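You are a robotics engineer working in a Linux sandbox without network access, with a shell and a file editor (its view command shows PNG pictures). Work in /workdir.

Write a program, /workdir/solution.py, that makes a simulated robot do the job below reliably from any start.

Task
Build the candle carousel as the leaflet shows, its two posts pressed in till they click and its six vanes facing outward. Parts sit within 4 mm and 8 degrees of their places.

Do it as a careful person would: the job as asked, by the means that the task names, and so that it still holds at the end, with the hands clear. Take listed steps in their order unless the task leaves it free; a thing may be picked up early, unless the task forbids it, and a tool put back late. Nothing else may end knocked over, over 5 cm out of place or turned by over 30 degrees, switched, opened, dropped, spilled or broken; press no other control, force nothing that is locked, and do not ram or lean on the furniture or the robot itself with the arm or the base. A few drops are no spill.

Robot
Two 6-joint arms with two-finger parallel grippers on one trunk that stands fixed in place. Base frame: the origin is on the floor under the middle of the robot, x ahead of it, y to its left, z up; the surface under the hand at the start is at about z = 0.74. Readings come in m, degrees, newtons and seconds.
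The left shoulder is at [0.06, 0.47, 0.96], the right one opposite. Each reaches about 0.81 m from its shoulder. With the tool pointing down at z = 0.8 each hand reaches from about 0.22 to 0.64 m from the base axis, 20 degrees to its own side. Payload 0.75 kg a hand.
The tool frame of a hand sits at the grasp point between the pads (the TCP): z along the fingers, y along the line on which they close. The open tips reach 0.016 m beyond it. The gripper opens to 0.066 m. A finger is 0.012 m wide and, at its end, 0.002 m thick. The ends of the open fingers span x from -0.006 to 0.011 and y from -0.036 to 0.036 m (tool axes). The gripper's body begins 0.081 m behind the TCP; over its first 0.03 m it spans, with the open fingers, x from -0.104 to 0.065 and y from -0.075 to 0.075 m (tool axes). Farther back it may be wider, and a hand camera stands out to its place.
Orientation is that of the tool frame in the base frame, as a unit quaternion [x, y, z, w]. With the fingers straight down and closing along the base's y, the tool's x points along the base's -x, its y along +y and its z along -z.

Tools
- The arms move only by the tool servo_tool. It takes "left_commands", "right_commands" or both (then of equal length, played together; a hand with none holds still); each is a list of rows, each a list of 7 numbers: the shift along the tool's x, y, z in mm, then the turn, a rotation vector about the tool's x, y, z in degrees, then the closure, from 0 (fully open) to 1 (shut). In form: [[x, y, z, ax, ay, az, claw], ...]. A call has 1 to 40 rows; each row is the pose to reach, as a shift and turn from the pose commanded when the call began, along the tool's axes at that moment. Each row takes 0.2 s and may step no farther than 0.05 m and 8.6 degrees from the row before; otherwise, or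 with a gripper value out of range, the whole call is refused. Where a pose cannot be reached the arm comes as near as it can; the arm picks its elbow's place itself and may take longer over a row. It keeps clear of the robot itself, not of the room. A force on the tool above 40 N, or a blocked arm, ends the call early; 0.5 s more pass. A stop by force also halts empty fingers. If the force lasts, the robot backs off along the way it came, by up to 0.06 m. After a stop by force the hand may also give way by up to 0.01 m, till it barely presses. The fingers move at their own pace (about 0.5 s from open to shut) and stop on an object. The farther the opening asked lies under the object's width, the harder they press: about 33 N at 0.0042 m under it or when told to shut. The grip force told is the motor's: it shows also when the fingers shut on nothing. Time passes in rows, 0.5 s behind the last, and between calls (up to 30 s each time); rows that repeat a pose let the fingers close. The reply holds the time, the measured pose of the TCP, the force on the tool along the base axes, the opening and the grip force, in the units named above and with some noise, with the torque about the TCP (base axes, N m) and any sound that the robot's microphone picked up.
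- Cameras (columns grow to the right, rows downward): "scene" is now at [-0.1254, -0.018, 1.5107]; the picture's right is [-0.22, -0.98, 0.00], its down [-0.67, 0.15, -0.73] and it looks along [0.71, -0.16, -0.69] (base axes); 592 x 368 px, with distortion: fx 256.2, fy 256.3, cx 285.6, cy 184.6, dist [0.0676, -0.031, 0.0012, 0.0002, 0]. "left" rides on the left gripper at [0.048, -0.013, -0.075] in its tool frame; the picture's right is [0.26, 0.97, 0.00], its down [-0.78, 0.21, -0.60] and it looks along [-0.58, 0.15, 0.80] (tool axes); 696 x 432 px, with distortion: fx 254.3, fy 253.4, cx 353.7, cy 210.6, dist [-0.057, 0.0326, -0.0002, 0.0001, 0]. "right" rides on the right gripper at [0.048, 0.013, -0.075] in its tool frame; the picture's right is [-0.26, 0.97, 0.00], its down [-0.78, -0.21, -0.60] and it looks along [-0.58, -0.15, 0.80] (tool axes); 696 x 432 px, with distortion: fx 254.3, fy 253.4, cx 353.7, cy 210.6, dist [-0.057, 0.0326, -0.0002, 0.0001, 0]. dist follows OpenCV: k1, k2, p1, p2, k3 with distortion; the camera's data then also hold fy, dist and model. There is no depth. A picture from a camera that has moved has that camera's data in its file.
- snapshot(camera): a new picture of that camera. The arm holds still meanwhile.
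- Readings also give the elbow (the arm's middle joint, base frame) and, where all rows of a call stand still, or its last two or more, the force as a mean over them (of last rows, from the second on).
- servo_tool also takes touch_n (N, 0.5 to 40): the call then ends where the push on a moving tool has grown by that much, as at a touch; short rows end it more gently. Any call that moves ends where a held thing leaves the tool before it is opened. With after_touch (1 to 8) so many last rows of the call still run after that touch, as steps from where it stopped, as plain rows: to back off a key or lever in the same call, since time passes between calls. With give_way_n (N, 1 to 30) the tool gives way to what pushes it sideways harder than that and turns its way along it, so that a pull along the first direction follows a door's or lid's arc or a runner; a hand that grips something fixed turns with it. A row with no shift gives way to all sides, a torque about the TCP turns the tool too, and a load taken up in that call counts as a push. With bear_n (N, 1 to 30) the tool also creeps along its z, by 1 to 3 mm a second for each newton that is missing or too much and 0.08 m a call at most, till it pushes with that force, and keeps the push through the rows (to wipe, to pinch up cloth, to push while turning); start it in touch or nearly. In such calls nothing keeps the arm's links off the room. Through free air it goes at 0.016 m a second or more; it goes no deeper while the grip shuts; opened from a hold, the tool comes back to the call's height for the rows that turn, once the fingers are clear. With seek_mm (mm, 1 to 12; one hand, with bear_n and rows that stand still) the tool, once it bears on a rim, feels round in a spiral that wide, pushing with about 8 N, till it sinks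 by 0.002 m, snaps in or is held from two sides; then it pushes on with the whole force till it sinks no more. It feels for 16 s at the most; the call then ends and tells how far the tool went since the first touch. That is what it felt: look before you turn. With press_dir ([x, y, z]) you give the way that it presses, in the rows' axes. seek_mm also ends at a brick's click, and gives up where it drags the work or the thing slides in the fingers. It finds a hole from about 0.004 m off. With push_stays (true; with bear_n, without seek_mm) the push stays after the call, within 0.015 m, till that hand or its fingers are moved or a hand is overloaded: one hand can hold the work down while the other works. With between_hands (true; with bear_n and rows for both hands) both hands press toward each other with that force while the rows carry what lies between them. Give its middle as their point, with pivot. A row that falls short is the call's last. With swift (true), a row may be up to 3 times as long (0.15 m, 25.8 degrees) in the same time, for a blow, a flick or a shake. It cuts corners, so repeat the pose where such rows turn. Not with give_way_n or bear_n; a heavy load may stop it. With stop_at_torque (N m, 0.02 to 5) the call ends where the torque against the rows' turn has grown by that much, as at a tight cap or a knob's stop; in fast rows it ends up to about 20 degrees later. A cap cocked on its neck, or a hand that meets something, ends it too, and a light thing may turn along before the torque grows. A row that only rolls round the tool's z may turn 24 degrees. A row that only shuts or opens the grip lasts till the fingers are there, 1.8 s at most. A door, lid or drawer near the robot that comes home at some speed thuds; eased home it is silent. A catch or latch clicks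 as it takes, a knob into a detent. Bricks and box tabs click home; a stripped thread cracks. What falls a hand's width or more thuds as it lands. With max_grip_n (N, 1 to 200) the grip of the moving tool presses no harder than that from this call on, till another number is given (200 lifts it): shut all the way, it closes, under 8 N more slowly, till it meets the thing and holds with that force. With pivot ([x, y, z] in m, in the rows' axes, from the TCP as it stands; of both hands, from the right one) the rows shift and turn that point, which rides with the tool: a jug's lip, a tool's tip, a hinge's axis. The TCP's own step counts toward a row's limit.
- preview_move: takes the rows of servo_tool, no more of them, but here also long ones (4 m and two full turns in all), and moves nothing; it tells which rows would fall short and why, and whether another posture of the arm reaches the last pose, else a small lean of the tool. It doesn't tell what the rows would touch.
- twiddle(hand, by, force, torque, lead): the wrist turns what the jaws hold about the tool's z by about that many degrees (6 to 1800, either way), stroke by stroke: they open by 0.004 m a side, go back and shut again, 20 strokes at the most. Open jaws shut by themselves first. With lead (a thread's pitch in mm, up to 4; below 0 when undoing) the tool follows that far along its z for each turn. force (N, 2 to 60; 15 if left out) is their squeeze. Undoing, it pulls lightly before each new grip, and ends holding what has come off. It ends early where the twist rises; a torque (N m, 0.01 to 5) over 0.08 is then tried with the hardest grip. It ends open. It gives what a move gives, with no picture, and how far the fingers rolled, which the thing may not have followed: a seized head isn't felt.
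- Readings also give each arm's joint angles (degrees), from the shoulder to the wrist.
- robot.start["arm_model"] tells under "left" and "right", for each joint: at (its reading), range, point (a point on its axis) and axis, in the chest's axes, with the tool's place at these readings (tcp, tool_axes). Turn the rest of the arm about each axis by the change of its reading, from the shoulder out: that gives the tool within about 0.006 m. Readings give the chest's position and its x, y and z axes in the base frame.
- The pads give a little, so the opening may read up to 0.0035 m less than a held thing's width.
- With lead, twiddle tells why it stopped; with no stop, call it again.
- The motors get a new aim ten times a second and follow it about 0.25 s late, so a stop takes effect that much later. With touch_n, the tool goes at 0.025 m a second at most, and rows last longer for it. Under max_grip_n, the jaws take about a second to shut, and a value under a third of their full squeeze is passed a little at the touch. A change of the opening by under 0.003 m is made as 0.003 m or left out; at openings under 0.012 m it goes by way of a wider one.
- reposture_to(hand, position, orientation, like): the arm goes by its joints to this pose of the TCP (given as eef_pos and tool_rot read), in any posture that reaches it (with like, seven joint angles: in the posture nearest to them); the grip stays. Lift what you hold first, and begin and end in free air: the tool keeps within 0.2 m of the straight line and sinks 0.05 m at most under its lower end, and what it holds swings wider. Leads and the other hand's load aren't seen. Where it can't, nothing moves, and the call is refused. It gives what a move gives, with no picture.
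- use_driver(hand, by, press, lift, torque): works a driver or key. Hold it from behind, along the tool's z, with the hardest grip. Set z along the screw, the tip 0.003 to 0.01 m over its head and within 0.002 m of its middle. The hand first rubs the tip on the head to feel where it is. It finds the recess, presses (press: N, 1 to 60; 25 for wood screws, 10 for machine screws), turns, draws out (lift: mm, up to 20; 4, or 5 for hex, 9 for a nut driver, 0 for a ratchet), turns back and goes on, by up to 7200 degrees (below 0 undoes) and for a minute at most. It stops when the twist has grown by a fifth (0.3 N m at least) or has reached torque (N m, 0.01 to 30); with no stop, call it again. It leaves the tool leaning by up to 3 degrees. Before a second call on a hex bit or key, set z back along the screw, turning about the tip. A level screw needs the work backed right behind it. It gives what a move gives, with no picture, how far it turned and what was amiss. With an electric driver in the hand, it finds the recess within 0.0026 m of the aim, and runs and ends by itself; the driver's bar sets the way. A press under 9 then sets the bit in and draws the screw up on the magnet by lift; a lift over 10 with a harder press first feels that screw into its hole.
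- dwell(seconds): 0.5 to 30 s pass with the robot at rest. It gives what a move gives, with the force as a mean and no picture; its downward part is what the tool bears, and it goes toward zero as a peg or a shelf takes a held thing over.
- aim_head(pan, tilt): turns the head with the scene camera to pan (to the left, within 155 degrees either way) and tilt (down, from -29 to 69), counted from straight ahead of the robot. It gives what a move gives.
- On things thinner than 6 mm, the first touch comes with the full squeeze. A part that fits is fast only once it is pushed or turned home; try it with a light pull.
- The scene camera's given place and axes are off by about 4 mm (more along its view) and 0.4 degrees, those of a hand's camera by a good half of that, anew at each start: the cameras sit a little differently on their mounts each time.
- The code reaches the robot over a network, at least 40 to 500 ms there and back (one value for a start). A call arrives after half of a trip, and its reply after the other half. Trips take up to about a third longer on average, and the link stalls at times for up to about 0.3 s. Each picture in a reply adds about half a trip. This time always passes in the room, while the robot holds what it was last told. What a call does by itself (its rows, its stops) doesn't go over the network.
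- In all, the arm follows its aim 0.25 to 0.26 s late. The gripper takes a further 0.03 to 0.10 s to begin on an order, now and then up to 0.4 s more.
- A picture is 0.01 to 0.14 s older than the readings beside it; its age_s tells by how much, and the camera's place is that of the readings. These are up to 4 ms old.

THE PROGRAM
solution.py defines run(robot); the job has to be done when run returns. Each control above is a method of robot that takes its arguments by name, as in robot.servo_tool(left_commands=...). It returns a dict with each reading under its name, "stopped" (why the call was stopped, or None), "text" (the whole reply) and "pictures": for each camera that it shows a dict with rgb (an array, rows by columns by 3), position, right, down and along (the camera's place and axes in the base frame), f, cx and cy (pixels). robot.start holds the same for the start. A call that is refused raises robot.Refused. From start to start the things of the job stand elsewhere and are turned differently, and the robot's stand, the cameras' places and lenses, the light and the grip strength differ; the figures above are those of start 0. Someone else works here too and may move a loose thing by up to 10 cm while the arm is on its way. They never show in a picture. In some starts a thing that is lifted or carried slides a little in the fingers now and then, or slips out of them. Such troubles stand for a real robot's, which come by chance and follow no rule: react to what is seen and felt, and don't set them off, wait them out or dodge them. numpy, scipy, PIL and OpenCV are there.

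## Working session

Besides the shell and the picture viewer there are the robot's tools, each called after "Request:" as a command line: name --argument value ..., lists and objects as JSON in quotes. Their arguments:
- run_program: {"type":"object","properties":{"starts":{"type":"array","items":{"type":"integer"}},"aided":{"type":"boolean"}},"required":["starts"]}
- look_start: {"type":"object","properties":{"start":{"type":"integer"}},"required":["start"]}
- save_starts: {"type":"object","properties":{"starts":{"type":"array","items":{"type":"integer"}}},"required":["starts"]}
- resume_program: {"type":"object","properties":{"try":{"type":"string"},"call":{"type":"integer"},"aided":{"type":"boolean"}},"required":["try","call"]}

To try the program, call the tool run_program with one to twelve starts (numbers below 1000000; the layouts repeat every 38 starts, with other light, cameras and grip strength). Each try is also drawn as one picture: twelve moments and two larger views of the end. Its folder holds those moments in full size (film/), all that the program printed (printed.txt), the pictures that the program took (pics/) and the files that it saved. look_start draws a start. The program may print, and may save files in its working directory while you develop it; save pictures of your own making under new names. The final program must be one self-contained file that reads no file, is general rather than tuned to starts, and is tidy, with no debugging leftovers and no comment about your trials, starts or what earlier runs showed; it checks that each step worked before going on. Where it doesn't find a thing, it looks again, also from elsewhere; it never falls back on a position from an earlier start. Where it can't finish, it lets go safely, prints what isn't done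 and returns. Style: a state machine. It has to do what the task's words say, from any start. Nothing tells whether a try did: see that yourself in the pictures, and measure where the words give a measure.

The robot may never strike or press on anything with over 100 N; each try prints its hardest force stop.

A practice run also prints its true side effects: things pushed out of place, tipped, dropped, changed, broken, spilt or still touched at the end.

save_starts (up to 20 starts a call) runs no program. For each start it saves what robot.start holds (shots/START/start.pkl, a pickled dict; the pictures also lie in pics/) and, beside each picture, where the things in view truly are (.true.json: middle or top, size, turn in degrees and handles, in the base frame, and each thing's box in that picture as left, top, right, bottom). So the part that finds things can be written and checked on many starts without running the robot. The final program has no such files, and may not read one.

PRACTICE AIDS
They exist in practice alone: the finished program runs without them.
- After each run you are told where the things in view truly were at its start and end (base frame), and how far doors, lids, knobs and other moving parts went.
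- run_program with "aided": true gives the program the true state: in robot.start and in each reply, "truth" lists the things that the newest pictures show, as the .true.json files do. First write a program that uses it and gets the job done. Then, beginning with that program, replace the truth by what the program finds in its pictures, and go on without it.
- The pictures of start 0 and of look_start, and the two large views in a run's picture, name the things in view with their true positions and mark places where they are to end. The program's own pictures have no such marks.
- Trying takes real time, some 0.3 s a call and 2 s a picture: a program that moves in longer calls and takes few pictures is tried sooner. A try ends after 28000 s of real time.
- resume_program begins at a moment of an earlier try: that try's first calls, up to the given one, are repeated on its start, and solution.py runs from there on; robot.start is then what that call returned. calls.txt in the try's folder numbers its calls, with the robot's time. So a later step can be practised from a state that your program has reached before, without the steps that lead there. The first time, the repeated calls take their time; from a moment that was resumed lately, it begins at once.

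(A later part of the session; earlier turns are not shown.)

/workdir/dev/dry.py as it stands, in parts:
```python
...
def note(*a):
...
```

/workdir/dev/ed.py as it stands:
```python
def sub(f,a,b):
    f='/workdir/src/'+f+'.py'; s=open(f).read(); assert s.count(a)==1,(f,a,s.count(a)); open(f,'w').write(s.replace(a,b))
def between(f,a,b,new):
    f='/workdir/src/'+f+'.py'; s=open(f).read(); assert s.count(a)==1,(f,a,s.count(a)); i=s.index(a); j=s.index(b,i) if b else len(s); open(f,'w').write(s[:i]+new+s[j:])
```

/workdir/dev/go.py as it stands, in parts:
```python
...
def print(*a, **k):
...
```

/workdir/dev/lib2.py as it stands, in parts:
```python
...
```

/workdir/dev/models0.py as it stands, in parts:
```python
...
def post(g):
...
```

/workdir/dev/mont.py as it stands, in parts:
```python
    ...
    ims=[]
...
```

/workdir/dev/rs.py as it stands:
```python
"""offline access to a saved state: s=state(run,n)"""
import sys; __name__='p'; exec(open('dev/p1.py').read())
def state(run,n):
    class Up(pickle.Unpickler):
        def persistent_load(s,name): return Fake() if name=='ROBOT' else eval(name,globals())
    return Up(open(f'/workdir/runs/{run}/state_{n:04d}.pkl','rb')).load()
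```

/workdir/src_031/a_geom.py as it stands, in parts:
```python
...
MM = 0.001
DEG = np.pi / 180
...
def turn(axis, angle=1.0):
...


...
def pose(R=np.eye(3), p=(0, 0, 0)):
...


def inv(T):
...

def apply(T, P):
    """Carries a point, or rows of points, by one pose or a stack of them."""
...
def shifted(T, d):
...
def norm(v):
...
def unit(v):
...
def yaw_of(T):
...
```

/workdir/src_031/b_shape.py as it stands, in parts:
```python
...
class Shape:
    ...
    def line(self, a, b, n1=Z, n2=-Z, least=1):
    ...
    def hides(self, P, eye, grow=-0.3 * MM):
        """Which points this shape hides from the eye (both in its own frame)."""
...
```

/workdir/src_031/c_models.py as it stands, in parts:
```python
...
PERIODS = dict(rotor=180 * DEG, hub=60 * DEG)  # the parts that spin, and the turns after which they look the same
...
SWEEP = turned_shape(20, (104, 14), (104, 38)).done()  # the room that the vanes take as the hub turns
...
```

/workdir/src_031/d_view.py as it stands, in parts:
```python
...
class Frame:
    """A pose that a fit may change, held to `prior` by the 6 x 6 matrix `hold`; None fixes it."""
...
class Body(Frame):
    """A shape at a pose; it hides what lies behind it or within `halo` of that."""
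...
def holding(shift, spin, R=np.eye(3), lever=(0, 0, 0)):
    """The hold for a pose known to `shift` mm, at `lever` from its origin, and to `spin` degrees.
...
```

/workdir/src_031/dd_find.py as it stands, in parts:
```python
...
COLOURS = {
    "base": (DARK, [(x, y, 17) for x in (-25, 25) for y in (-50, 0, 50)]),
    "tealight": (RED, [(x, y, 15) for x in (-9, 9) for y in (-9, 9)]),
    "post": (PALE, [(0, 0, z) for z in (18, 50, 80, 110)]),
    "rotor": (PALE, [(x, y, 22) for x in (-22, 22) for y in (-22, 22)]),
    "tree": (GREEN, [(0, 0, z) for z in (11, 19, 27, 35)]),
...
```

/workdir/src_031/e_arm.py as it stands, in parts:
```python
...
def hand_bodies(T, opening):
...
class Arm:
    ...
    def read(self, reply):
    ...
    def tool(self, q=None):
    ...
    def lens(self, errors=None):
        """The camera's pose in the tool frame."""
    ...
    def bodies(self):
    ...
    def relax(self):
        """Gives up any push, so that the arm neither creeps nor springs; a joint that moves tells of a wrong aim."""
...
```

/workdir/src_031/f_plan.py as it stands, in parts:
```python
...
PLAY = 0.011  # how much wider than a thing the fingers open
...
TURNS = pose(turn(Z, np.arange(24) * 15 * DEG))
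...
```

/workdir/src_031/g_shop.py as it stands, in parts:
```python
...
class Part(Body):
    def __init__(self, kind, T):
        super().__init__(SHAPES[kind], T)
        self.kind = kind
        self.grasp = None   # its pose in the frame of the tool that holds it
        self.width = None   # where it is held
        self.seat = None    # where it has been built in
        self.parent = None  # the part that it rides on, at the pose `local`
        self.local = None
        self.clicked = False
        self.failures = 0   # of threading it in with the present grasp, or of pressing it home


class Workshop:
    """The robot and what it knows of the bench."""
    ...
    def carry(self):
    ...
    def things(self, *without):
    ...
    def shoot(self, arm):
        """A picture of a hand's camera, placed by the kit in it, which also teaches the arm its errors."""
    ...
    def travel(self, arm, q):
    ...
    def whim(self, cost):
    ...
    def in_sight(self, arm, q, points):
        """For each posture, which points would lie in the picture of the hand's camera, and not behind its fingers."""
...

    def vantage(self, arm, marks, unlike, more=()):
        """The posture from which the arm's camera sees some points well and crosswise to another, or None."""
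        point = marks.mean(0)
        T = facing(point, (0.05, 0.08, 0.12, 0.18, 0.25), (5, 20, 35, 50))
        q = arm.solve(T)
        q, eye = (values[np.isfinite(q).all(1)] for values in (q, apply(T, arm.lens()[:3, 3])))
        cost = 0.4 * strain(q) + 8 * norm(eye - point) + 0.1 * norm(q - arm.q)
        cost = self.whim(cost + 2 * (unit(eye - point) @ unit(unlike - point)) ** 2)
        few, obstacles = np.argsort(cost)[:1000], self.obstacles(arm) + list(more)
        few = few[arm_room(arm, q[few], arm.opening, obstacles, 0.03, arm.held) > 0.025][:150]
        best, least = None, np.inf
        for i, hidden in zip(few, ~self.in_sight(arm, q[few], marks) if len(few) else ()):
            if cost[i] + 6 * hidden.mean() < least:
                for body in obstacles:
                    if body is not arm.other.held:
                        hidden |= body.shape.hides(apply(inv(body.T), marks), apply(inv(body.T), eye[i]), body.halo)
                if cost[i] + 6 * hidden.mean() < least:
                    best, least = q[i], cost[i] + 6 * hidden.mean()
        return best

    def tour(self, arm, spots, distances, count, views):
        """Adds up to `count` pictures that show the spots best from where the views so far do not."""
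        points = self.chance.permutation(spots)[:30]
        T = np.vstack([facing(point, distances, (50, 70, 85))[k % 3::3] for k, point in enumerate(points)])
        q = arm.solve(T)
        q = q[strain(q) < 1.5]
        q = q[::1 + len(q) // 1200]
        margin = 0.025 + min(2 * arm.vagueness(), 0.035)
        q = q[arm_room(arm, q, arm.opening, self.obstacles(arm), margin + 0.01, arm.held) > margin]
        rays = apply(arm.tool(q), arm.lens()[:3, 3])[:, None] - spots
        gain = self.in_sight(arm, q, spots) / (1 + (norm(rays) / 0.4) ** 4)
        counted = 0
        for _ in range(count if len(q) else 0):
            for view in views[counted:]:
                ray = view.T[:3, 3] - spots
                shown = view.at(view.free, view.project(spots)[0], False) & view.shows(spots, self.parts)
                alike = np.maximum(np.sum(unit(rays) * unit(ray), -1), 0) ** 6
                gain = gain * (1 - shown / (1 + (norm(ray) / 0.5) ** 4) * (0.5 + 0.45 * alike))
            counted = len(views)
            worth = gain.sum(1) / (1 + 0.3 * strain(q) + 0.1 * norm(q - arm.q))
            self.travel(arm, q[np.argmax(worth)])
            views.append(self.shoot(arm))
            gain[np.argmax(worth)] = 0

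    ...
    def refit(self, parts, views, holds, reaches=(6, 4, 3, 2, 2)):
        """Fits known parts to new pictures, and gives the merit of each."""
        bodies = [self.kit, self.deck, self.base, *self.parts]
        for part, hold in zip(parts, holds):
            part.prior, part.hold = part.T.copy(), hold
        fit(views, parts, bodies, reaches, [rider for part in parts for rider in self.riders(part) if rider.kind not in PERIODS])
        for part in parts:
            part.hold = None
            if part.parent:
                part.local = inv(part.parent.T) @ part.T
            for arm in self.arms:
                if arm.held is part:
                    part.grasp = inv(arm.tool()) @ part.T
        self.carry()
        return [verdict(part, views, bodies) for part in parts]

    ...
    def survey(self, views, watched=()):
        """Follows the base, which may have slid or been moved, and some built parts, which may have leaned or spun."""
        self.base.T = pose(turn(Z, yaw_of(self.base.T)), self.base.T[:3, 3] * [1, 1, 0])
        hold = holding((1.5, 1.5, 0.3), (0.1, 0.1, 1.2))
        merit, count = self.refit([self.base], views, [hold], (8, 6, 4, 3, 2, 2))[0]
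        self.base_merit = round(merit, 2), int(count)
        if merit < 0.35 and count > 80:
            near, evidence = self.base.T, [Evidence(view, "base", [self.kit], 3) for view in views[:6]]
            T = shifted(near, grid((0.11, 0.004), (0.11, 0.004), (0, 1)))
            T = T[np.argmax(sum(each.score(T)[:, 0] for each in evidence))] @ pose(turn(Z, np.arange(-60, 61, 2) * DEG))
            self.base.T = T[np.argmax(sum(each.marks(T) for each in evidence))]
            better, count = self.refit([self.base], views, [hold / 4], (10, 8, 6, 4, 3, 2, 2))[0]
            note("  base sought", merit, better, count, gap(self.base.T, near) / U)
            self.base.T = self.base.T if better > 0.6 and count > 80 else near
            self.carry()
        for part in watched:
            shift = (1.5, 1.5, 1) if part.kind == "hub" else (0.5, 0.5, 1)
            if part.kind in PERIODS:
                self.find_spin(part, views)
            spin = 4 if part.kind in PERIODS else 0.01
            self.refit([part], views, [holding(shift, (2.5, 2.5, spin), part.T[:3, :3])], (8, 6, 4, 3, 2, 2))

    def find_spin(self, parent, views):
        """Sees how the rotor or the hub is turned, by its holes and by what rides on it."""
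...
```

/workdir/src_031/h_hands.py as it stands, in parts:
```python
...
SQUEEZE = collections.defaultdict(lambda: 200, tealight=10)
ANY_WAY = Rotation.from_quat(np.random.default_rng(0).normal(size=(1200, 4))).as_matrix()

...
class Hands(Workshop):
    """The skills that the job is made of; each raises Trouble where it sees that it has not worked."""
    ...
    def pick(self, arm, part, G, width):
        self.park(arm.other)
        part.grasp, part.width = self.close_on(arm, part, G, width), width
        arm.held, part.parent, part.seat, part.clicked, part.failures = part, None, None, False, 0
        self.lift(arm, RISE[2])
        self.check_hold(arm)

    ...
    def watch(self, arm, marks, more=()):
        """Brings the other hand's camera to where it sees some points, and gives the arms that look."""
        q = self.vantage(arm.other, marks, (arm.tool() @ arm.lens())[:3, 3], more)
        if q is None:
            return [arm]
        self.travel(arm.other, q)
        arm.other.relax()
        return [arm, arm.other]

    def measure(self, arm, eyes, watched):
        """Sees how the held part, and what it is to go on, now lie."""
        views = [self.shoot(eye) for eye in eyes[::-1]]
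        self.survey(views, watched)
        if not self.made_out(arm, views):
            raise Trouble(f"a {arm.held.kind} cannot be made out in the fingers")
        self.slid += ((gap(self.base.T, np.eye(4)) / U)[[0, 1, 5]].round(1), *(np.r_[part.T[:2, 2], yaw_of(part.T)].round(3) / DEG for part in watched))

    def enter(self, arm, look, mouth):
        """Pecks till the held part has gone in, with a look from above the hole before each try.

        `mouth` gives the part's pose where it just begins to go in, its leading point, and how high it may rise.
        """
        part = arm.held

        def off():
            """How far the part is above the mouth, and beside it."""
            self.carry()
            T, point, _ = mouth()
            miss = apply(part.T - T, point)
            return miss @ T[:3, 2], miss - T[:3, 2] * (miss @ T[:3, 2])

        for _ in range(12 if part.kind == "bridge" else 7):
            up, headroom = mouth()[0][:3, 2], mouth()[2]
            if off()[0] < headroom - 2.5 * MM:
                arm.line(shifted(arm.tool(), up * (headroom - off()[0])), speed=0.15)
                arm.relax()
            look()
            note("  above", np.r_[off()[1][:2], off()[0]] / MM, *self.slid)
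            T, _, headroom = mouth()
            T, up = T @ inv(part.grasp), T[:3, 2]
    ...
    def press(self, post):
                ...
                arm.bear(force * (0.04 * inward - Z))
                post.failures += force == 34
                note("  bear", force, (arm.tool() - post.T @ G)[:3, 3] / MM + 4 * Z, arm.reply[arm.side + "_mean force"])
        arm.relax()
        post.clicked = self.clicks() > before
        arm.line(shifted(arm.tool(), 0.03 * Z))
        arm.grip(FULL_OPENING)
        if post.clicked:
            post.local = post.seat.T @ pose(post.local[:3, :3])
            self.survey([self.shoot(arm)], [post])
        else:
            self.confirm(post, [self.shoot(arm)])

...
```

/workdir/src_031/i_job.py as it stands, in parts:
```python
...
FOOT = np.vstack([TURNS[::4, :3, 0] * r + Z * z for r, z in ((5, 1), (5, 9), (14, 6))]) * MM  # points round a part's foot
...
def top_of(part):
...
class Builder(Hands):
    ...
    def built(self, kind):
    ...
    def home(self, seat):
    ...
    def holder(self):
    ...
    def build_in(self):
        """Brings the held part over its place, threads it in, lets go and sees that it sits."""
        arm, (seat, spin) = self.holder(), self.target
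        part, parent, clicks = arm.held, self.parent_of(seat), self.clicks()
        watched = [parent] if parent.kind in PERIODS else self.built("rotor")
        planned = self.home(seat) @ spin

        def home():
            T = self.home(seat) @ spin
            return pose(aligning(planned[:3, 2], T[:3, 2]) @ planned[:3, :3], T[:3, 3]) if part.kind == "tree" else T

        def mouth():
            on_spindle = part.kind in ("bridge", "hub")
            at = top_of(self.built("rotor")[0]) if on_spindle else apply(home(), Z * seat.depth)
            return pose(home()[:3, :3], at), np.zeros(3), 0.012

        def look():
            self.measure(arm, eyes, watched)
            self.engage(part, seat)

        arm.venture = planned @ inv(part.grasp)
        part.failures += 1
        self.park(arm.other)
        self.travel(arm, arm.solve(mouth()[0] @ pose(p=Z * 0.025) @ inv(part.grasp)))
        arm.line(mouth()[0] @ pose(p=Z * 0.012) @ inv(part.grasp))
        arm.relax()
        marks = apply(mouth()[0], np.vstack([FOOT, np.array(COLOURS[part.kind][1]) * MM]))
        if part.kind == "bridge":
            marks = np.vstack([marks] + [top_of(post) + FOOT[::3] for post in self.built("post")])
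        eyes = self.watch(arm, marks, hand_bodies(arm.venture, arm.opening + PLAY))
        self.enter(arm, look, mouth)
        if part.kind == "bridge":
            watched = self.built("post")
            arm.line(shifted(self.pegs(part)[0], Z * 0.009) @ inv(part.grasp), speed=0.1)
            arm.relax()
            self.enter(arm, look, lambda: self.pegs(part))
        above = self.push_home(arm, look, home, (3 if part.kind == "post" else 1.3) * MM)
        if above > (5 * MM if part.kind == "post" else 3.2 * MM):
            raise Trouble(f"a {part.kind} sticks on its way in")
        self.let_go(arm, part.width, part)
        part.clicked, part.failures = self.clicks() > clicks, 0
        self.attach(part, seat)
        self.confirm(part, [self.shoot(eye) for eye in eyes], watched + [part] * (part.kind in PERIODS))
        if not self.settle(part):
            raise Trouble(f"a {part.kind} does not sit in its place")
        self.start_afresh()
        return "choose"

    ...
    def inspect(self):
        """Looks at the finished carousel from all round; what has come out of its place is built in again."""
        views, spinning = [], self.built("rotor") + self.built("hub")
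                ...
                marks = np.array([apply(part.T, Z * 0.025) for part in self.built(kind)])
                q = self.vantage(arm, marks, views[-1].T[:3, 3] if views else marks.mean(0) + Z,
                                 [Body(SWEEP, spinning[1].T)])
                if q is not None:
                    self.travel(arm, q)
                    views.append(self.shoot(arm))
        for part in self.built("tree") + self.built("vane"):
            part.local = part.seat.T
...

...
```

```bash
cd /workdir; cat > /tmp/e1.py <<'EOF'
exec(open('/workdir/dev/ed.py').read())
# stance
sub('g_shop','''        self.local = None
        self.clicked = False
''','''        self.local = None
        self.stance = None  # the `local` that it is known to keep, but for its spin
        self.clicked = False
''')
sub('g_shop','''            shift = (1.5, 1.5, 1) if part.kind == "hub" else (0.5, 0.5, 1)
            if part.kind in PERIODS:
                self.find_spin(part, views)
            spin = 4 if part.kind in PERIODS else 0.01
            self.refit([part], views, [holding(shift, (2.5, 2.5, spin), part.T[:3, :3])], (8, 6, 4, 3, 2, 2))
''','''            shift, lean = (1.5, 1.5, 1) if part.kind == "hub" else (0.5, 0.5, 1), 2.5
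            if part.stance is not None:
                part.local = part.stance @ pose(turn(Z, yaw_of(inv(part.stance) @ part.local)))
                shift, lean = 0.3, 0.3
                self.carry()
            if part.kind in PERIODS:
                self.find_spin(part, views)
            spin = 4 if part.kind in PERIODS else 0.01
            self.refit([part], views, [holding(shift, (lean, lean, spin), part.T[:3, :3])], (8, 6, 4, 3, 2, 2))
''')
EOF
python /tmp/e1.py; cat dev/ov.py | cut -c1-250; cat dev/p1.py | cut -c1-200; ls runs/031_start102 | grep -v state_ | head
```

```text
"""ov.py RUN KIND N1 N2..: crops round the nearest part of a kind, raw and with the program's estimate (after that picture)"""
exec(open('dev/rs.py').read())
def shots(run):
    L=pickle.load(open(f'runs/{run}/log.pkl','rb')); ns=[n for n,name,kw,o in L['calls'] if name=='snapshot']
    files=sorted(glob.glob(f'runs/{run}/pics/*.png'),key=lambda f:int(os.path.basename(f).split('_')[0]))[-len(ns):]
    return L['shots'],dict(zip(ns,files))
def view_of(run,n,cache={}):
    if run not in cache: cache[run]=shots(run)
    S,F=cache[run]; s=S[n]; meta=json.load(open(F[n][:-4]+'.json')) if os.path.exists(F[n][:-4]+'.json') else {}
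    first=json.load(open(sorted(glob.glob(f"runs/{run}/pics/*_{s['side']}.json"))[0])); pic={**first,**meta,'rgb':cv2.imread(F[n])[...,::-1]}
    v=View(pic,s['T']); v.screens=[Body([*FINGERS,PALM,UPPER_ARM,FOREARM,DECK][k],T,halo=h) for k,T,h in s['screens']]; v.n=n
    later=[m for m in sorted(S) if m>n+1]; v.before=s['parts']; v.after=S[later[0]]['parts'] if later else s['parts']; v.info=s
    return v
def crop(v,part,others=(),size=230,marks=True):
    c,d=v.project(apply(part.T,part.shape.middle)); r=int(np.clip(1.15*part.shape.radius*v.f[0]/d,20,200))
    return cv2.resize(overlay(v,[part] if marks else [],others,s=size/2/r,crop=(c,r)),(size,size))
if sys.argv[0].endswith('ov.py'):
    run,kind=sys.argv[1:3]; ims=[]
    for n in map(int,sys.argv[3:]):
        v=view_of(run,n); p=Part(kind,min((T for k,T in v.before if k==kind),key=lambda T:norm(T[:3,3]-v.T[:3,3])))
        ims+=[crop(v,p,marks=False),crop(v,p)]; cv2.putText(ims[-1],str(n),(3,14),0,.5,(255,0,255))
    mont(ims,'pics/m.png',6)
exec(open('dev/lib2.py').read())
def note(*a): pass
class Fake:
    start=pickle.load(open('shots/3/start.pkl','rb'))
def staged(by,upto,bx=.48,spin=0):
    """a builder with all seats before `upto` filled and the racked parts at home"""
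    s=Builder(Fake()); s.deck.T=inv(pose(p=(bx,by,MAT_HEIGHT))); s.unknown=[]; s.kit.shape=BENCH
    for a in s.arms: a.stand=s.deck.T@a.shoulder; a.q=a.rest
    for seat in SEATS[:upto]:
        p=Part(seat.kind,s.home(seat)@pose(turn(Z,spin*(seat.kind in PERIODS)))); p.seat,p.parent,p.clicked=seat,s.parent_of(seat),True; p.local=inv(p.parent.T)@p.T; s.parts.append(p)
    for kind in ('post','tree','bridge','rotor'):
        for *at,_ in RACKED[kind][:COUNTS[kind]-len(s.built(kind))]: s.parts.append(Part(kind,pose(p=np.array(at)*MM)))
    if not s.built('hub'): s.parts.append(Part('hub',pose(p=(.015,.175,0))))
    return s
def desc(G): return '%s/%s'%(np.rint(apply(G,TIP)/MM).astype(int),G[:3,2].round(1))
def chain(s,kind,part,verbose=True):
    grasps,spins=GRASPS[kind],SYMMETRY[kind]; goals=s.goals(part,True); later,where=s.prospects(kind,goals); best=(np.inf,)
    for a,arm in enumerate(s.arms):
        c=reaching(arm,part.T@spins,grasps,RISE,s.things(part)); t=c+later[a][:,None]; i,k=np.unravel_index(np.argmin(t),t.shape)
        if t[i,k]<best[0]: best=(t[i,k],a,i,c[i,k])
    if len(best)==1: return 'none'
    tot,a,i,c=best; out='%.1f pick %s %.1f %s'%(tot,'LR'[a],c,desc(grasps.T[i])); pairs=pairings(kind)[0].min(2); spin=goals[where[a,i]][1].spin
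    for _ in range(3):
        p=HANDOVER+grasps.cost[i]+pairs[i]+later[1-a]
        if p.min()<=later[a,i]+1e-9: j=np.argmin(p); out+=' >%.1f %s'%(pairs[i,j],desc(grasps.T[j])); a,i=1-a,j
    return out+' end %.1f spin %d'%(later[a,i],spin/DEG)
if __name__=='__main__':
  for kind,upto in eval(sys.argv[1]):
    for by in (-.158,-.108,-.058,-.008,.042):
        s=staged(by,upto); t=time.time(); print(kind,upto,by,chain(s,kind,s.loose(kind)[-1]),'%.0fs'%(time.time()-t))
calls.txt
film
film.png
log.pkl
notes.txt
pics
printed.txt
solution.py
```

```bash
cd /workdir; cat > /tmp/e2.py <<'EOF'
exec(open('/workdir/dev/ed.py').read())
sub('g_shop','''        """The posture from which the arm's camera sees some points well and crosswise to another, or None."""''',
'''        """The posture from which the arm's camera sees some points well and crosswise to other eyes, or None."""''')
sub('g_shop','''        cost = self.whim(cost + 2 * (unit(eye - point) @ unit(unlike - point)) ** 2)''',
'''        cost = self.whim(cost + 2 * np.sum((unit(eye - point) @ unit(np.array(unlike) - point).T) ** 2, 1))''')
sub('g_shop','''    def tour(self, arm, spots''','''    def peer(self, arm, marks, views, more=()):
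        """Adds a picture of some points, taken from the side and crosswise to the last one."""
        q = self.vantage(arm, marks, [marks.mean(0) + Z] + [view.T[:3, 3] for view in views[-1:]], more)
        if q is not None:
            self.travel(arm, q)
            views.append(self.shoot(arm))

    def tour(self, arm, spots''')
sub('h_hands','''self.vantage(arm.other, marks, (arm.tool() @ arm.lens())[:3, 3], more)''','''self.vantage(arm.other, marks, [(arm.tool() @ arm.lens())[:3, 3]], more)''')
sub('i_job','''                q = self.vantage(arm, marks, views[-1].T[:3, 3] if views else marks.mean(0) + Z,
                                 [Body(SWEEP, spinning[1].T)])
                if q is not None:
                    self.travel(arm, q)
                    views.append(self.shoot(arm))
''','''                self.peer(arm, marks, views, [Body(SWEEP, spinning[1].T)])
''')
sub('h_hands','''            post.local = post.seat.T @ pose(post.local[:3, :3])
            self.survey''','''            post.stance = post.seat.T
            self.survey''')
sub('h_hands','''        arm.held, part.parent, part.seat, part.clicked, part.failures = part, None, None, False, 0
''','''        arm.held, part.clicked, part.failures = part, False, 0
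        part.parent = part.seat = part.stance = None
''')
sub('h_hands','''    def measure(self, arm, eyes, watched):''','''    def find_lean(self, arm, rotor):
        """Sees from two sides how the rotor leans, before the part in the other hand comes down and hides its spindle."""
        views, held = [], arm.other.held
        for _ in range(2):
            self.peer(arm, apply(rotor.T, SPINDLE), views, [Body(held.shape, held.T)])
        rotor.stance = None
        for _ in range(2 if views else 0):
            self.survey(views, [rotor])
        rotor.stance = rotor.local
        note("  lean", rotor.T[:2, 2] / DEG, [(view.T[:3, 3] / MM).round().tolist() for view in views])

    def measure(self, arm, eyes, watched):''')
sub('h_hands','''ANY_WAY = ''','''SPINDLE = np.vstack([TURNS[::6, :3, 0] * 5 + Z * z for z in (140, 150, 160)]) * MM  # points round the rotor's top
ANY_WAY = ''')
sub('h_hands','''    def enter(self, arm, look, mouth):''','''    def enter(self, arm, look, mouth, tries=7):''')
sub('h_hands','''range(12 if part.kind == "bridge" else 7)''','''range(tries)''')
sub('i_job','''        part.local = inv(part.parent.T) @ part.T

    def settle''','''        part.local = inv(part.parent.T) @ part.T
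        for rotor in self.built("rotor") if part.kind == "bridge" else ():
            rotor.stance = rotor.seat.T

    def settle''')
between('i_job','''        arm.line(mouth()[0] @ pose(p=Z * 0.012) @ inv(part.grasp))''','''        above = self.push_home''','''        if part.kind == "bridge":
            self.find_lean(arm.other, *watched)
        arm.line(mouth()[0] @ pose(p=Z * 0.012) @ inv(part.grasp))
        arm.relax()
        self.carry()
        marks = apply(mouth()[0], np.vstack([FOOT, np.array(COLOURS[part.kind][1]) * MM]))
        in_the_way = hand_bodies(arm.venture, arm.opening + PLAY)
        if on_spindle:
            pegs = [top_of(post) + FOOT[:6] for post in self.built("post") if part.kind == "bridge"]
            marks = np.vstack([apply(watched[0].T, SPINDLE), *pegs])
            in_the_way.append(Body(part.shape, part.T))
        eyes = self.watch(arm, marks, in_the_way)
        self.enter(arm, look, mouth, 5 if on_spindle else 7)
        if part.kind == "bridge":
            watched = self.built("post")
            arm.line(shifted(self.pegs(part)[0], Z * 0.009) @ inv(part.grasp), speed=0.1)
            arm.relax()
            self.enter(arm, look, lambda: self.pegs(part), 12)
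''')
sub('i_job','''        planned = self.home(seat) @ spin

''','''        planned, on_spindle = self.home(seat) @ spin, part.kind in ("bridge", "hub")

''')
sub('i_job','''            on_spindle = part.kind in ("bridge", "hub")
            at =''','''            at =''')
EOF
python /tmp/e2.py; cat dev/lib2.py | cut -c1-200; python dev/nv.py 031_start95 650 1700 | cut -c1-1500 | head -60
```

```text
import sys,pickle,json,time,os,glob
sys.path.insert(0,'/workdir/dev')
for f in sorted(glob.glob('/workdir/src/[a-y]*_*.py')): exec(compile(open(f).read(),f,'exec'))
from mont import mont
np.set_printoptions(precision=2,suppress=True,linewidth=200)
U=np.array([MM]*3+[DEG]*3)
def overlay(v,bodies,others=(),s=2,crop=None,flip=True):
    im=cv2.resize(v.rgb[...,::-1],None,fx=s,fy=s,interpolation=cv2.INTER_CUBIC)
    for b in bodies:
        _,P,t,w=v.edges_of(b,(*bodies,*others))
        for (u,vv),ww in zip((v.project(P)[0]+.5)*s-.5,w): cv2.circle(im,(int(u*16),int(vv*16)),16 if s>1.5 else 10,(255,0,255) if ww>.5 else (255,100,0),-1,cv2.LINE_AA,4)
    if crop is not None:
        c,r=crop; c=np.clip(np.array(c),r,v.size-r); im=im[int((c[1]-r)*s):int((c[1]+r)*s),int((c[0]-r)*s):int((c[0]+r)*s)]
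    return im[::-1,::-1].copy() if flip else im

#663 fetch: |fetch bridge right 1.3 [110 -225.2 12.1][0 1 2.7][0 0.5 -0.9] closed 23mm h0.82 | above [1.9 [0 0.1 -0.4 -0.2 0 0.2][0.5 -1.2 -1.2][-0.1 -0.4 -91.3] p[-0.4 0.3 4.4]^ p[1 8.6 -5.9] | above [1.1 [0.1 0.1 -0.2 0.1 0.1 0][0.6 -1.3 -1.2][-0.4 -3.7 -91.3] p[-3.8 -0.2 0.9]^ p[-2.3 0.7 8.3]^ p[1.8 0.7 1.4] | above [2.9 [0 -0.1 0 -0.3 0 0.3][0.4 -1.3 -1.3][-0.5 -3.8 -91.3] p[-1 -2.8 4.5]^ p[0.3 -3.3 3.1]^ p[3 1.1 3.4] | above [1.8 [-0.2 0.1 0.1 0.1 0 -0.1][0.4 -1.3 -1.3][-0.3 -3.8 -91.3] p[-0.3 1.9 4.4]^ p[-0.2 0.1 3.8]^ p[0.7 1.2 2.4] | above [-0.7 [0.1 0 -0.1 0 0 0][0.5 -1.3 -1.3][-0.4 -3.7 -91.2] p[-0.1 0.6 7.9]^ p[1.2 0.8 0.5] | above [0.7 [-0.1 0 0.1 0.2 0 -0.1][0.5 -1.3 -1.3][-0.3 -3.6 -91.3] p[0.5 2.5 9.5]^ p[-0.9 -0.5 1.8]^ p[2 -0.8 0.4] | above [2.5 [0.1 -0.1 0 -0.2 -0.1 0.2][0.5 -1.4 -1.2][-0.5 -3.8 -91.1] p[0.8 -0.7 8.8]^ p[0.2 0.1 0.5] | above [1 [0 0 0 -0.1 0 0][0.6 -1.4 -1.2][-0.7 -3.8 -91.2] p[-1.1 -0.7 3.9]^ p[0.6 1.2 8.2]^ p[0.3 2.5 0.7] | above [-0.2 [0.1 0 -0.2 -0.2 0 0.1][0.5 -1.4 -1.2][-0.5 -3.6 -91.2] p[-0.5 1.7 8.5]^ p[1 -0.1 9.5]^ p[0.2 4 0.5] | above [-0.8 [-0.3 0.1 0.3 0.3 0 -0.2][0.6 -1.3 -1.2][-0.5 -3.6 -91.3] p[1.6 2.3 9.6]^ p[1.1 1.3 6.5]^ p[-0.1 2.2 0.4] | above [1.1 [0 -0.1 0 0.2 -0.1 0][0.6 -1.3 -1.2][-0.6 -3.8 -91.3] p[-1 1.1 5.8]^ p[-0.9 -1.1 1.4]^ p[-0.4 2.2 0.5] | above [-2.6 [0 0 -0.1 0 0 0][0.6 -1.4 -1.3][-0.5 -3.7 -91.2] p[-1.8 0.8 5.9]^ p[0.5 0.1 2.8]^ p[-1.3 4.1 0.5]
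!! build_in: a bridge does not find its way in
#802 mend: h0.82 | above [1.2 [-0.2 -0.1 0.3 0.1 0.1 0][0.6 -1 -1.2][-0.2 -1.6 -91.3] p[-0.8 0.2 3.1]^ p[-0.1 3.1 0.4] | above [0.6 [0.1 0 -0.2 -0.2 0 0.1][0.6 -1 -1.2][-0.3 -1.3 -91.3] p[1.6 0.7 6.9]^ p[0.2 -1 2]^ p[-0.7 1.2 0.4] | above [-1.1 [-0.1 0 0.1 -0.2 0 0.1][0.7 -0.8 -1.1][-0.3 -1.4 -91.2] p[1.6 1.1 5.2]^ p[-1.4 -0.6 2]^ p[1.6 0.9 1.9] | above [1.1 [0.1 0.1 -0.2 0.2 0 -0.1][0.6 -0.9 -1.1][0 -1.4 -91.4] p[-0.3 0.3 5.3]^ p[0.5 2.3 0.7] | above [1 [-0.2 -0.1 0.3 0.1 0 0][0.6 -1 -1.1][-0.1 -1.3 -91.5] p[0.2 1.8 10]^ p[-0.3 0.2 5.4]^ p[0.7 1 0.6] | above [0.4 [0.1 0.1 -0.2 0.2 0 -0.2][0.6 -0.9 -1.1][-0.2 -1.3 -91.6] p[0.1 0.4 8.8]^ p[0.5 1.5 0.7] | above [0.8 [-0.1 0.1 0 0.4 0 -0.3][0.7 -1 -1.1][-0.1 -1.5 -91.6] p[-0.2 1.3 8.6]^ p[0.3 0.7 7.7]^ p[2.5 4.7 0.7] | above [2.8 [0.1 -0.3 0.1 -0.4 0 0.4][0.5 -0.9 -1.1][-0.2 -1.4 -91.5] p[-1.2 0.9 0.7]^ p[0 -1.2 1.6]^ p[-0.6 2 0.8] | above [-1.2 [-0.1 0.1 0.1 0.1 -0.1 -0.2][0.7 -1 -1.2][-0.2 -1.3 -91.4] p[1 0.3 6]^ p[0.5 3.1 0.5] | above [1.2 [0.2 0 -0.3 0 0.1 0.1][0.7 -1 -1.1][-0.2 -1.4 -91.6] p[-1.6 -0.1 4.4]^ p[-1.3 -0.4 0.8]^ p[2.6 -1.6 0.9] | above [2.3 [-0.2 0 0.2 0.3 0 -0.1][0.6 -0.9 -1.1][-0.1 -1.3 -91.7] p[0.5 -0.2 5.5]^ p[0.6 3 0.6] | above [0.9 [0.1 -0.1 0 -0.3 -0.1 0.2][0.6 -0.9 -1.1][-0.1 -1.3 -91.4] p[-0.5 1.6 7.2]^ p[-0.5 0.3 4]^ p[-0.4 3.5 0.4]
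!! build_in: a bridge does not find its way in
#929 mend: h0.80 | above [0.8 [0.1 0.1 -0.1 0 0.1 0][0.6 -1.1 -1.1][-0.1 -1.5 -91.6] p[-2.6 -1.2 2.8]^ p[0 -1 3.5]^ p[-0.9 2.6 1.7] | above [-1.7 [-0.2 0 0.2 -0.1 0 0.1][0.7 -0.9 -1.1][0 -1.3 -91.2] p[0.8 1.3 8.3]^ p[0.2 0.7 4.4]^ p[0.8 3.3 0.1] | above [3.2 [0.2 0 -0.4 -0.1 -0.1 0.1][0.6 -1.1 -1.1][-0.3 -1.2 -91.5] p[0.2 0.2 7.2]^ p[3.5 2.3 3.8] | above [2.6 [-0.1 0 0.2 0.1 -0.1 -0.1][0.6 -1.2 -1.1][-0.1 -1 -91.3] p[0.8 0.2 6.2]^ p[1.9 1.9 1.1] | above [2.9 [-0.2 0 0.1 0.4 0 -0.2][0.7 -0.9 -1.1][-0.1 -1.1 -91.4] p[-2.3 0.7 10.9]^ p[-0.1 -0.3 7.9]^ p[0.1 2.2 0.2] | above [1 [0.1 -0.1 0 -0.2 0 0.2][0.7 -0.9 -1.1][-0.2 -1.3 -91.2] p[0.1 0.2 6.6]^ p[-1.3 1.8 0.1] | above [-3.2 [-0.2 0.1 0.1 0 0 -0.1][0.7 -1 -1.1][0.1 -1.3 -91] p[0.2 1.9 8.6]^ p[0.6 -0.3 5.4]^ p[4.6 2.8 1.1] | above [6.8 [-0.1 0 0.1 0.1 -0.1 -0.1][0.7 -1 -1.1][0.1 -0.9 -91.9] p[-0.4 0.3 6]^ p[2.1 0.4 0.3] | above [1.5 [0.2 0 -0.2 0 0 0.1][0.7 -1.2 -1.1][0 -1.3 -91.6] p[2 1.2 10.5]^ p[1.7 -0.1 2.2]^ p[2 2.8 0.4] | above [2 [-0.1 -0.1 0.2 -0.1 0 0.1][0.7 -1.1 -1.1][-0.3 -1.4 -91.4] p[-1.6 0.8 6.6]^ p[0.7 -0.5 7.7]^ p[1.1 -0.1 0.2] | above [1.3 [0.1 0.1 -0.1 -0.1 0 0][0.7 -1.1 -1.1][-0.3 -1.3 -91.4] p[0.6 1.6 11.9]^ p[-0.2 -1.3 0.5]^ p[1.3 0.8 2] | above [1.1 [-0.1 0 0 0.1 0 -0.1][0.7 -1.1 -1.1][-0.1 -1.3 -91.4] p[-2.4 -1.6 2.9]^ p[-1 -0.7 3.8]^ p[0.7 1.6 0.6]
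!! build_in: a bridge does not find its way in
#1060 mend: h0.81 h0.83 closed 23mm h0.81 | above [0.1 [-0.1 0 0 -0.1 -0.1 0][0.2 -1.5 -1.3][0.3 -0.5 -107.7] p[0.2 -1.6 7.2]^ p[-0.4 0.4 1.7]^ p[-0.7 -2.3 0.7] | above [-0.5 [0.1 0.1 0 -0.1 0 0][0.2 -1.7 -1.3][0.2 -0.1 -103.9] p[1.7 -0.4 5.9]^ p[0.6 0 4.6]^ p[2.1 -4.9 -4.1] | above [0 [0.2 0 -0.1 0 0 0][0.1 -1.6 -1.3][0 1.7 -103.8] p[0.5 0.1 8.1]^ p[-0.2 -1.4 -0.1] | above [-0.5 [-0.2 0.1 0.1 0 0 0][0.1 -1.6 -1.4][0.2 1.8 -102.4] p[1.1 -1 7.5]^ p[1 1.2 4.1]^ p[0.3 -0.6 -0.4] | above [0.3 [0 -0.1 -0.1 0 0.1 0][0.1 -1.5 -1.4][0.2 2.9 -103] p[0.6 -1.1 6.3]^ p[1.1 -0.4 -0.2] | above [0.6 [0.2 0 -0.1 0 0 0][0.1 -1.6 -1.4][0.5 4.5 -103.7] p[1.9 -0.5 7.5]^ p[0 -0.3 6]^ p[1.1 -0.6 -0.2] | above [0.6 [0 0 0.2 -0.1 0 -0.1][0.2 -1.8 -1.3][0.7 3.3 -90.2] p[1.1 1.1 6.3]^ p[-0.5 -1.2 5.8]^ p[1.7 -1 0] | above [1.4 [-0.1 0.1 0.2 -0.1 0 0][0.3 -1.7 -1.4][0.6 2.6 -90.4] p[1.3 -0.1 8.6]^ p[-0.7 0.4 3.6]^ p[0.7 -0.4 -0.5] | above [0.6 [0.2 0 -0.2 0 0 0][0.2 -1.7 -1.4][0.7 2.9 -90.2] p[1.7 0.4 7.7]^ p[-0.2 0.9 5.5]^ p[1.6 0.3 -0.3] | above [2.1 [-0.2 0 0.2 -0.1 0 -0.1][0.2 -1.8 -1.4][0.6 2.8 -90.5] p[-0.1 0 5.4]^ p[0.4 -0.4 0.1] | above [0.4 [0 0 -0.2 0 0 0][0.2 -1.8 -1.4][0.6 2.5 -90] p[0 0.3 5.8]^ p[1.3 -0.7 1.7] | above [1.5 [-1 -0.1 0.6 0.1 -0.2 0.1][0.3 -1.7 -1.4][0.6 1.1 -90.6] p[1.8 -0.2 5.9]^ p[1.1 -0.1 5.5]^ p[1 -0.3 0.3]
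!! build_in: a bridge does not find its way in
#1211 mend: h0.70 h0.80 closed 23mm h0.84 | above [1.6 [-0.4 -0.1 0.3 0.3 0.1 -0.2][0.1 -1.8 -1.2][0.3 0.2 -91.6] p[0 0.7 3.7]^ p[0.1 -1 -6.1] | above [-0.7 [0.1 -0.1 -0.1 0.2 0.1 0][0 -1.8 -1.5][-0.2 -0.1 -31.3][-0.2 0.2 43.5] p[-0.2 -0.1 4.1]^ p[-0.2 3.9 1.3] | above [1.2 [-0.1 0 0.1 0.1 -0.5 0][0.2 -1.6 -1.3][0 0 -31.1][-0.1 0.2 43.7] p[0.8 0.6 5.4]^ p[-3.3 0.1 -0.6] | above [-2.2 [-0.2 0 -0.2 0.1 -1.7 -0.2][0.2 -1.6 -1.5][0 0.2 -31.3][-0.2 0.6 43.5] p[-0.8 0.1 4.5]^ p[0.3 1.3 -0.4] | above [-0.4 [0 0 -0.1 0 -1 0][0.2 -1.4 -1.3][0 0.3 -31.2][-0.1 0.6 43.7] p[1.4 -0.5 6.4]^ p[1.3 0.6 7.9]^ p[0.9 0.7 7.2] | above [0.7 [-0.2 0 -0.3 0 -2 0][0.2 -1.6 -1.3][0.1 0.1 -31.1][0.1 0.5 43.7] p[0.8 0.6 5.4]^ p[0.8 -0.5 1] | above [-0.2 [0 0 0 0.1 0 0.1][0 -1.6 -1.2][0.1 0.1 -31][0.3 0.1 43.8] p[-0.3 0.9 8.4]^ p[0.5 -0.8 -0.2] | above [-0.7 [0 0 0.1 0.1 0 0.1][0 -1.7 -1.1][0.1 0.3 -31][0.5 0.1 43.8] p[0.3 -0.7 6.6]^ p[2.1 0.7 1] | above [2.6 [-0.2 0 0 0 -0.2 0][0.1 -1.4 -1.2][0.2 0.3 -31][0.5 0.1 43.8] p[1.7 1.2 7.7]^ p[1.2 -0.3 4.6]^ p[-2 0.7 0.5] | above [0.2 [0.1 0 -0.3 0.2 -0.1 0.1][0 -1.5 -1.2][0.2 0.4 -31.1][0.5 0.1 43.8] p[0.9 -0.3 9.3]^ p[0.2 0.6 0.2] | above [-0.9 [0 0 0.2 0 -0.1 0][0 -1.4 -1.1][0.1 0.2 -30.9][0.6 0.2 43.9] p[1.2 1.9 8.3]^ p[-1 0.1 3.6]^ p[-0.1 -0.1 5.4] | above [0 [0 0 -0.1 0 -0.1 0][-0.1 -1.7 -1.2][0.1 0.2 -31][0.5 0 43.8] p[-0.4 0.2 1.1] | above [-0.6 [0.3 0 0.1 0 -0.2 0][0.6 -1.2 -0.9][0 0.3 -30.7][0.6 -0.1 44.1] p[-1.9 -0.1 9.7]^ p[-1.5 0.8 5]^ p[0.8 1.8 0
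!! build_in: a bridge does not find its way in
#1373 mend: h0.75 | above [-0.8 [-0.2 -0.1 0 -0.1 -0.1 -0.2][1 -0.6 -0.9][0.3 0.3 -91.1] p[-0.6 -0.4 5.5]^ p[1.2 2.2 -4.1] | above [0.5 [-0.3 0.1 -0.3 0.1 -0.1 0.2][1.2 -0.6 -0.9][0 -0.1 -30.7][0.6 -0.1 44.1] p[0.5 1 4.9]^ p[0.4 -1.2 4.8] | above [0.3 [-0.3 0 -0.1 -0.3 0 -0.2][1.2 -0.6 -0.9][0 0 -30.7][0.6 -0.1 44.1] p[0.7 0.3 -0.1] | above [0.2 [-0.9 0 -0.2 -0.1 -0.1 0][1.1 -0.6 -1][0.1 0 -30.8][0.6 -0.1 44] p[0.2 -0.5 0.4] | above [0 [-0.2 -0.1 0.2 -0.1 -0.1 -0.2][1.3 -0.5 -0.9][0.1 -0.1 -30.8][0.3 -0.1 44.1] p[2.1 0.2 1.8] | above [2.7 [0.2 0 -0.1 -0.1 0.1 -0.1][1.6 0.2 -1.4][0.1 -0.2 -31.2][0.3 -0.1 43.7] p[1.3 -0.3 2.4] | above [0.5 [0.2 0 -0.1 0.1 0 0][1.7 0.7 -1.6][0.1 -0.2 -31.5][0.3 -0.1 43.4] p[1.8 0.2 10.5]^ p[-0.4 -0.7 6.2]^ p[-0.2 -1.4 6.3] | above [-3.2 [0 0 -0.1 -0.1 0.1 0][1.7 0.7 -1.5][-0.1 -0.2 -31.3][1.3 -0.1 43.5] p[1 -0.4 3.8] | above [-0.7 [0.1 0 0.4 0.2 2.8 -0.4][1.6 1.1 -1.6][-0.1 -0.2 -31.4][1.3 -0.1 43.5] p[-0.7 0.3 5]^ p[0.8 0.5 -0.3] | above [0.7 [-0.1 -0.2 0.9 0 1.1 0.3][1.6 1.2 -1.6][-0.1 -0.2 -31.5][1.4 -0.1 43.4] p[-0.8 0.6 6.1]^ p[-0.9 -0.2 -0.3] | above [-2.1 [-0.3 0 0.1 0.3 0 0.2][1.7 1.1 -1.5][-0.1 -0.1 -31.3][1 -0.1 43.5] p[-0.4 -0.8 8.2]^ p[-0.7 -0.2 -2.2] coax[-2.5 -0.9 1.7] | above [-3.6 [-0.2 -0.1 0.1 -0.2 -0.1 -0.2][1.7 1.2 -1.5][0 -0.1 -31.3][1.8 -0.3 43.5] p[1.3 -0.3 0.2] | above [-0.3 [-0.2 0 0.1 -0.2 0.1 -0.2][1.5 1.4 -1.4][0 0.1 -31.2][1.8 -0.3 43.6] p[0.7 0.7 0.8]
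!! build_in: a bridge does not find its way in
#1491 mend: h0.77 h0.76 closed 23mm h0.83 | above [1.4 [-0.2 0 -0.3 -0.1 0 0][1.1 1.6 -1.1][0.1 0.3 -91.7] p[-0.2 0.1 5.2]^ p[0.7 -0.3 -4.7] | above [0.7 [0 0.1 0 0 -0.1 0][1.1 1.3 -1.2][-0.1 0.1 -31.1][1.8 -0.6 43.8] p[1.9 -0.8 5.6]^ p[-1.8 0.1 2.3]^ p[0.2 -2.5 1.1] | above [1.4 [-0.1 -0.1 -0.1 0.1 -0.1 0][1.2 1.7 -1.2][0.1 0.2 -31.1][1.8 -0.1 43.8] p[1.5 0.3 4.5]^ p[0.6 0.3 5.2]^ p[0.4 -0.7 -0.7] | above [-1 [-0.3 0.1 -0.2 0 -0.9 0][1.1 1.5 -1.1][0.1 0 -30.9][1.7 -0.5 43.9] p[0.9 -0.8 6.6]^ p[-0.5 -0.3 5]^ p[-1.5 0.1 0] | above [-3.1 [-0.2 -0.1 -0.2 0.1 -0.4 -0.1][1.1 1.6 -1.1][0.1 0.1 -30.9][2 -0.6 44] p[2.6 1.1 5.2]^ p[-0.7 0.8 2.6]^ p[-0.5 0.1 0.6] | above [-0.5 [-0.3 0.1 -0.1 0 -0.3 -0.1][1.1 1.6 -1.1][0.1 0.1 -30.9][2.1 -0.7 43.9] p[-2.9 0.8 4.3]^ p[2.6 -1.1 8.2]^ p[2.8 -1 1.1] | above [2.1 [-0.1 -0.1 0 0 0 0.1][1.1 1.5 -1.2][0.1 0.1 -31][2.2 -0.9 43.9] p[0.1 0.1 6]^ p[3.3 -3.5 4.7] | above [1.1 [-0.1 0.1 -0.2 0.2 -0.2 -0.2][1 1.5 -1.1][0.1 0 -30.9][2.2 -0.9 43.9] p[0.3 -1.7 8.4]^ p[-0.9 -1.1 3.2]^ p[-0.8 0.2 -0.2] | above [-0.8 [-0.4 -0.1 -0.2 0 -0.7 -0.1][1.1 1.5 -1.2][0.3 -0.3 -31.1][2.1 -1 43.8] p[2.9 1.1 8.1]^ p[3.8 -0.2 6.3]^ p[0.8 -1 0.1] | above [0.9 [-0.3 0 -0.4 0.1 -0.6 0][1 1.5 -1.1][0.1 -0.2 -31][2.4 -1.3 43.9] p[-1.4 -0.8 9.9]^ p[-0.7 0.6 6]^ p[-1.2 -0.8 7.7] | above [-1.9 [-0.8 -0.1 -0.6 0 -2.3 0][1.1 1.6 -1.1][0.2 -0.2 -30.9][2.6 -1.5 43.9] p[-0.8 0.1 4.1]^ p[0.9 -1.1 0.8] | above [6.9 [0 -0.1 0 0.1 0 0][1 1.5 -1.3][0.2 -0.2 -31.1][0.2 0.1 43.7] p[-0.1 -
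#1666 fetch: |fetch hub left 1.2 [-1.1 197 0][-1.2 -2.2 19.7][0.1 -0.5 -0.9] closed 19mm h0.82 | above [-2.1 [0.1 0.3 0.4 -0.1 0.4 -0.1][-0.8 2.7 -1.2][0.5 0.1 -92.1] p[0.7 -1.2 7.2]^ p[1.4 4.2 2.1]^ p[0.7 -1.4 -4.5] push[0.9 0.1 -0.3][0.5 0.5 0.2] | rests[1.1 2.1 142.9] m 0.8 324  b[-0.4 2.5 -1.5] | seat[-0.5 -1.4 -0.1 0.7 -0.2 0.6]
```

```bash
cd /workdir; cat > dev/wv.py <<'EOF'
"""wv.py PREFIX: where the watcher would look from for the bridge and the hub"""
exec(open('dev/dry.py').read().split("if sys.argv[0]")[0])
import re
class Done(Exception): pass
def enter(s,*a): raise Done
Hands.enter=enter
def shoot(s,arm):
    f=Frame(arm.tool()@arm.lens()); tell(s,arm); return f
def tell(s,arm):
    s.carry(); eye=(arm.tool()@arm.lens())[:3,3]; rot=s.built('rotor')[0]; r=eye-top_of(rot); P=apply(rot.T,SPINDLE)
    Q=np.array([top_of(p)+Z*.001 for p in s.built('post')]); P=np.vstack([P,Q]); h=~s.in_sight(arm,arm.q[None],P)[0]
    for b in s.things()+arm.other.bodies(): h|=b.shape.hides(apply(inv(b.T),P),apply(inv(b.T),eye),b.halo)
    print('| %s az%4.0f el%3.0f d%3.0f v%d/%d'%(arm.side[0],np.arctan2(r[1],r[0])/DEG,np.arcsin(unit(r)[2])/DEG,norm(r)/MM,(~h[:12]).sum(),(~h[12:]).sum()),end=' ')
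Workshop.shoot=shoot
for d in sorted(glob.glob(f'runs/{sys.argv[1]}*')):
    run=d[5:]; kind=None; seen=set()
    for l in open(d+'/notes.txt'):
        if l.startswith('fetch'): kind=l.split()[1]
        m=re.match(r'== build_in n=(\d+)',l)
        if m and kind in('bridge','hub') and kind not in seen:
            seen.add(kind); S=state(run,int(m[1])); print(run[9:],kind,end=' ')
            for p in S.parts+[S.base]: p.stance=None
            if S.state!='build_in': print('state',S.state); continue
            try: S.build_in()
            except Done: tell(S,S.holder().other); print()
            except Trouble as e: print(e)
EOF
OMP_NUM_THREADS=1 python dev/wv.py 031 2>&1 | cut -c1-200 | tail -30
```

```text
102 bridge | l az 130 el 12 d158 v12/1 | l az 130 el 12 d158 v12/1 | l az  93 el -4 d204 v10/2 
102 hub | l az 106 el  1 d259 v10/2 
107 bridge | l az-148 el 21 d156 v12/1 | l az 129 el 12 d157 v12/1 | l az  86 el  4 d257 v10/2 
107 hub | r az -53 el 13 d193 v12/0 
50 bridge | l az 149 el 12 d159 v12/1 | l az  56 el -6 d202 v12/2 | l az 143 el 37 d188 v11/2 
50 hub | r az -89 el 13 d199 v10/1 
67 bridge | l az 149 el 28 d149 v12/1 | l az-156 el -8 d154 v10/1 | l az-176 el-12 d153 v9/2 
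67 hub | r az -88 el  6 d196 v10/1 
76 bridge | l az 146 el -5 d130 v12/0 | l az 146 el -5 d130 v12/0 | l az 135 el  9 d154 v12/2 
76 hub | l az  90 el 14 d196 v10/1 
78 bridge | l az-149 el 21 d157 v12/1 | l az 125 el 40 d194 v12/1 | l az 163 el  6 d196 v10/2 
78 hub | r az -88 el 14 d191 v10/2 
81 bridge | l az-148 el  6 d127 v12/1 | l az 125 el 40 d191 v12/1 | l az-175 el  7 d192 v10/2 
81 hub | r az-173 el -0 d196 v10/1 
93 bridge | l az 127 el -5 d131 v12/0 | l az-176 el  6 d158 v10/2 | l az 143 el  6 d195 v12/2 
93 hub | r az -89 el 14 d197 v10/1 
95 bridge | l az 124 el 25 d195 v12/1 | l az-150 el 20 d157 v12/1 | l az 103 el 10 d255 v10/2 
95 hub | r az -71 el 12 d197 v12/2 
```

```bash
cd /workdir; cat > /tmp/e3.py <<'EOF'
exec(open('/workdir/dev/ed.py').read())
sub('g_shop','''    def vantage(self, arm, marks, unlike, more=()):
        """The posture from which the arm's camera sees some points well and crosswise to other eyes, or None."""''',
'''    def vantage(self, arm, marks, unlike, more=()):
        """The posture from which the arm's camera sees some points well, or None.

        `unlike` lists places that it should look crosswise to, each with how much that matters.
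        """''')
sub('g_shop','''        cost = self.whim(cost + 2 * np.sum((unit(eye - point) @ unit(np.array(unlike) - point).T) ** 2, 1))''',
'''        cost = self.whim(cost + sum(weight * (unit(eye - point) @ unit(place - point)) ** 2 for place, weight in unlike))''')
sub('g_shop','''[marks.mean(0) + Z] + [view.T[:3, 3] for view in views[-1:]], more)''','''[(marks.mean(0) + Z, 2)] + [(view.T[:3, 3], 6) for view in views[-1:]], more)''')
sub('h_hands','''[(arm.tool() @ arm.lens())[:3, 3]], more)''','''[((arm.tool() @ arm.lens())[:3, 3], 2)], more)''')
EOF
python /tmp/e3.py; OMP_NUM_THREADS=1 python dev/wv.py 031 2>&1 | cut -c1-200 | grep bridge | tail -30
```

```text
102 bridge | l az 130 el 12 d158 v12/1 | l az  74 el  0 d259 v10/2 | l az  93 el -4 d204 v10/2 
107 bridge | l az-148 el 21 d156 v12/1 | l az 129 el -3 d160 v12/1 | l az  86 el  4 d257 v10/2 
50 bridge | l az 149 el 12 d159 v12/1 | l az  56 el -6 d202 v12/2 | l az 143 el 37 d188 v11/2 
67 bridge | l az 149 el 28 d149 v12/1 | l az  57 el -5 d194 v12/2 | l az-176 el-12 d153 v9/2 
76 bridge | l az 146 el -5 d130 v12/0 | l az  76 el 11 d196 v10/1 | l az  77 el  7 d324 v10/2 
78 bridge | l az-149 el 21 d157 v12/1 | l az 128 el -1 d200 v12/2 | l az 163 el  6 d196 v10/2 
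81 bridge | l az-148 el  6 d127 v12/1 | l az 125 el 40 d191 v12/1 | l az-175 el  7 d192 v10/2 
93 bridge | l az 127 el -5 d131 v12/0 | l az-167 el  6 d129 v10/1 | l az  88 el  3 d199 v10/2 
95 bridge | l az 124 el 25 d195 v12/1 | l az-150 el 20 d157 v12/1 | l az 103 el 10 d255 v10/2 
```

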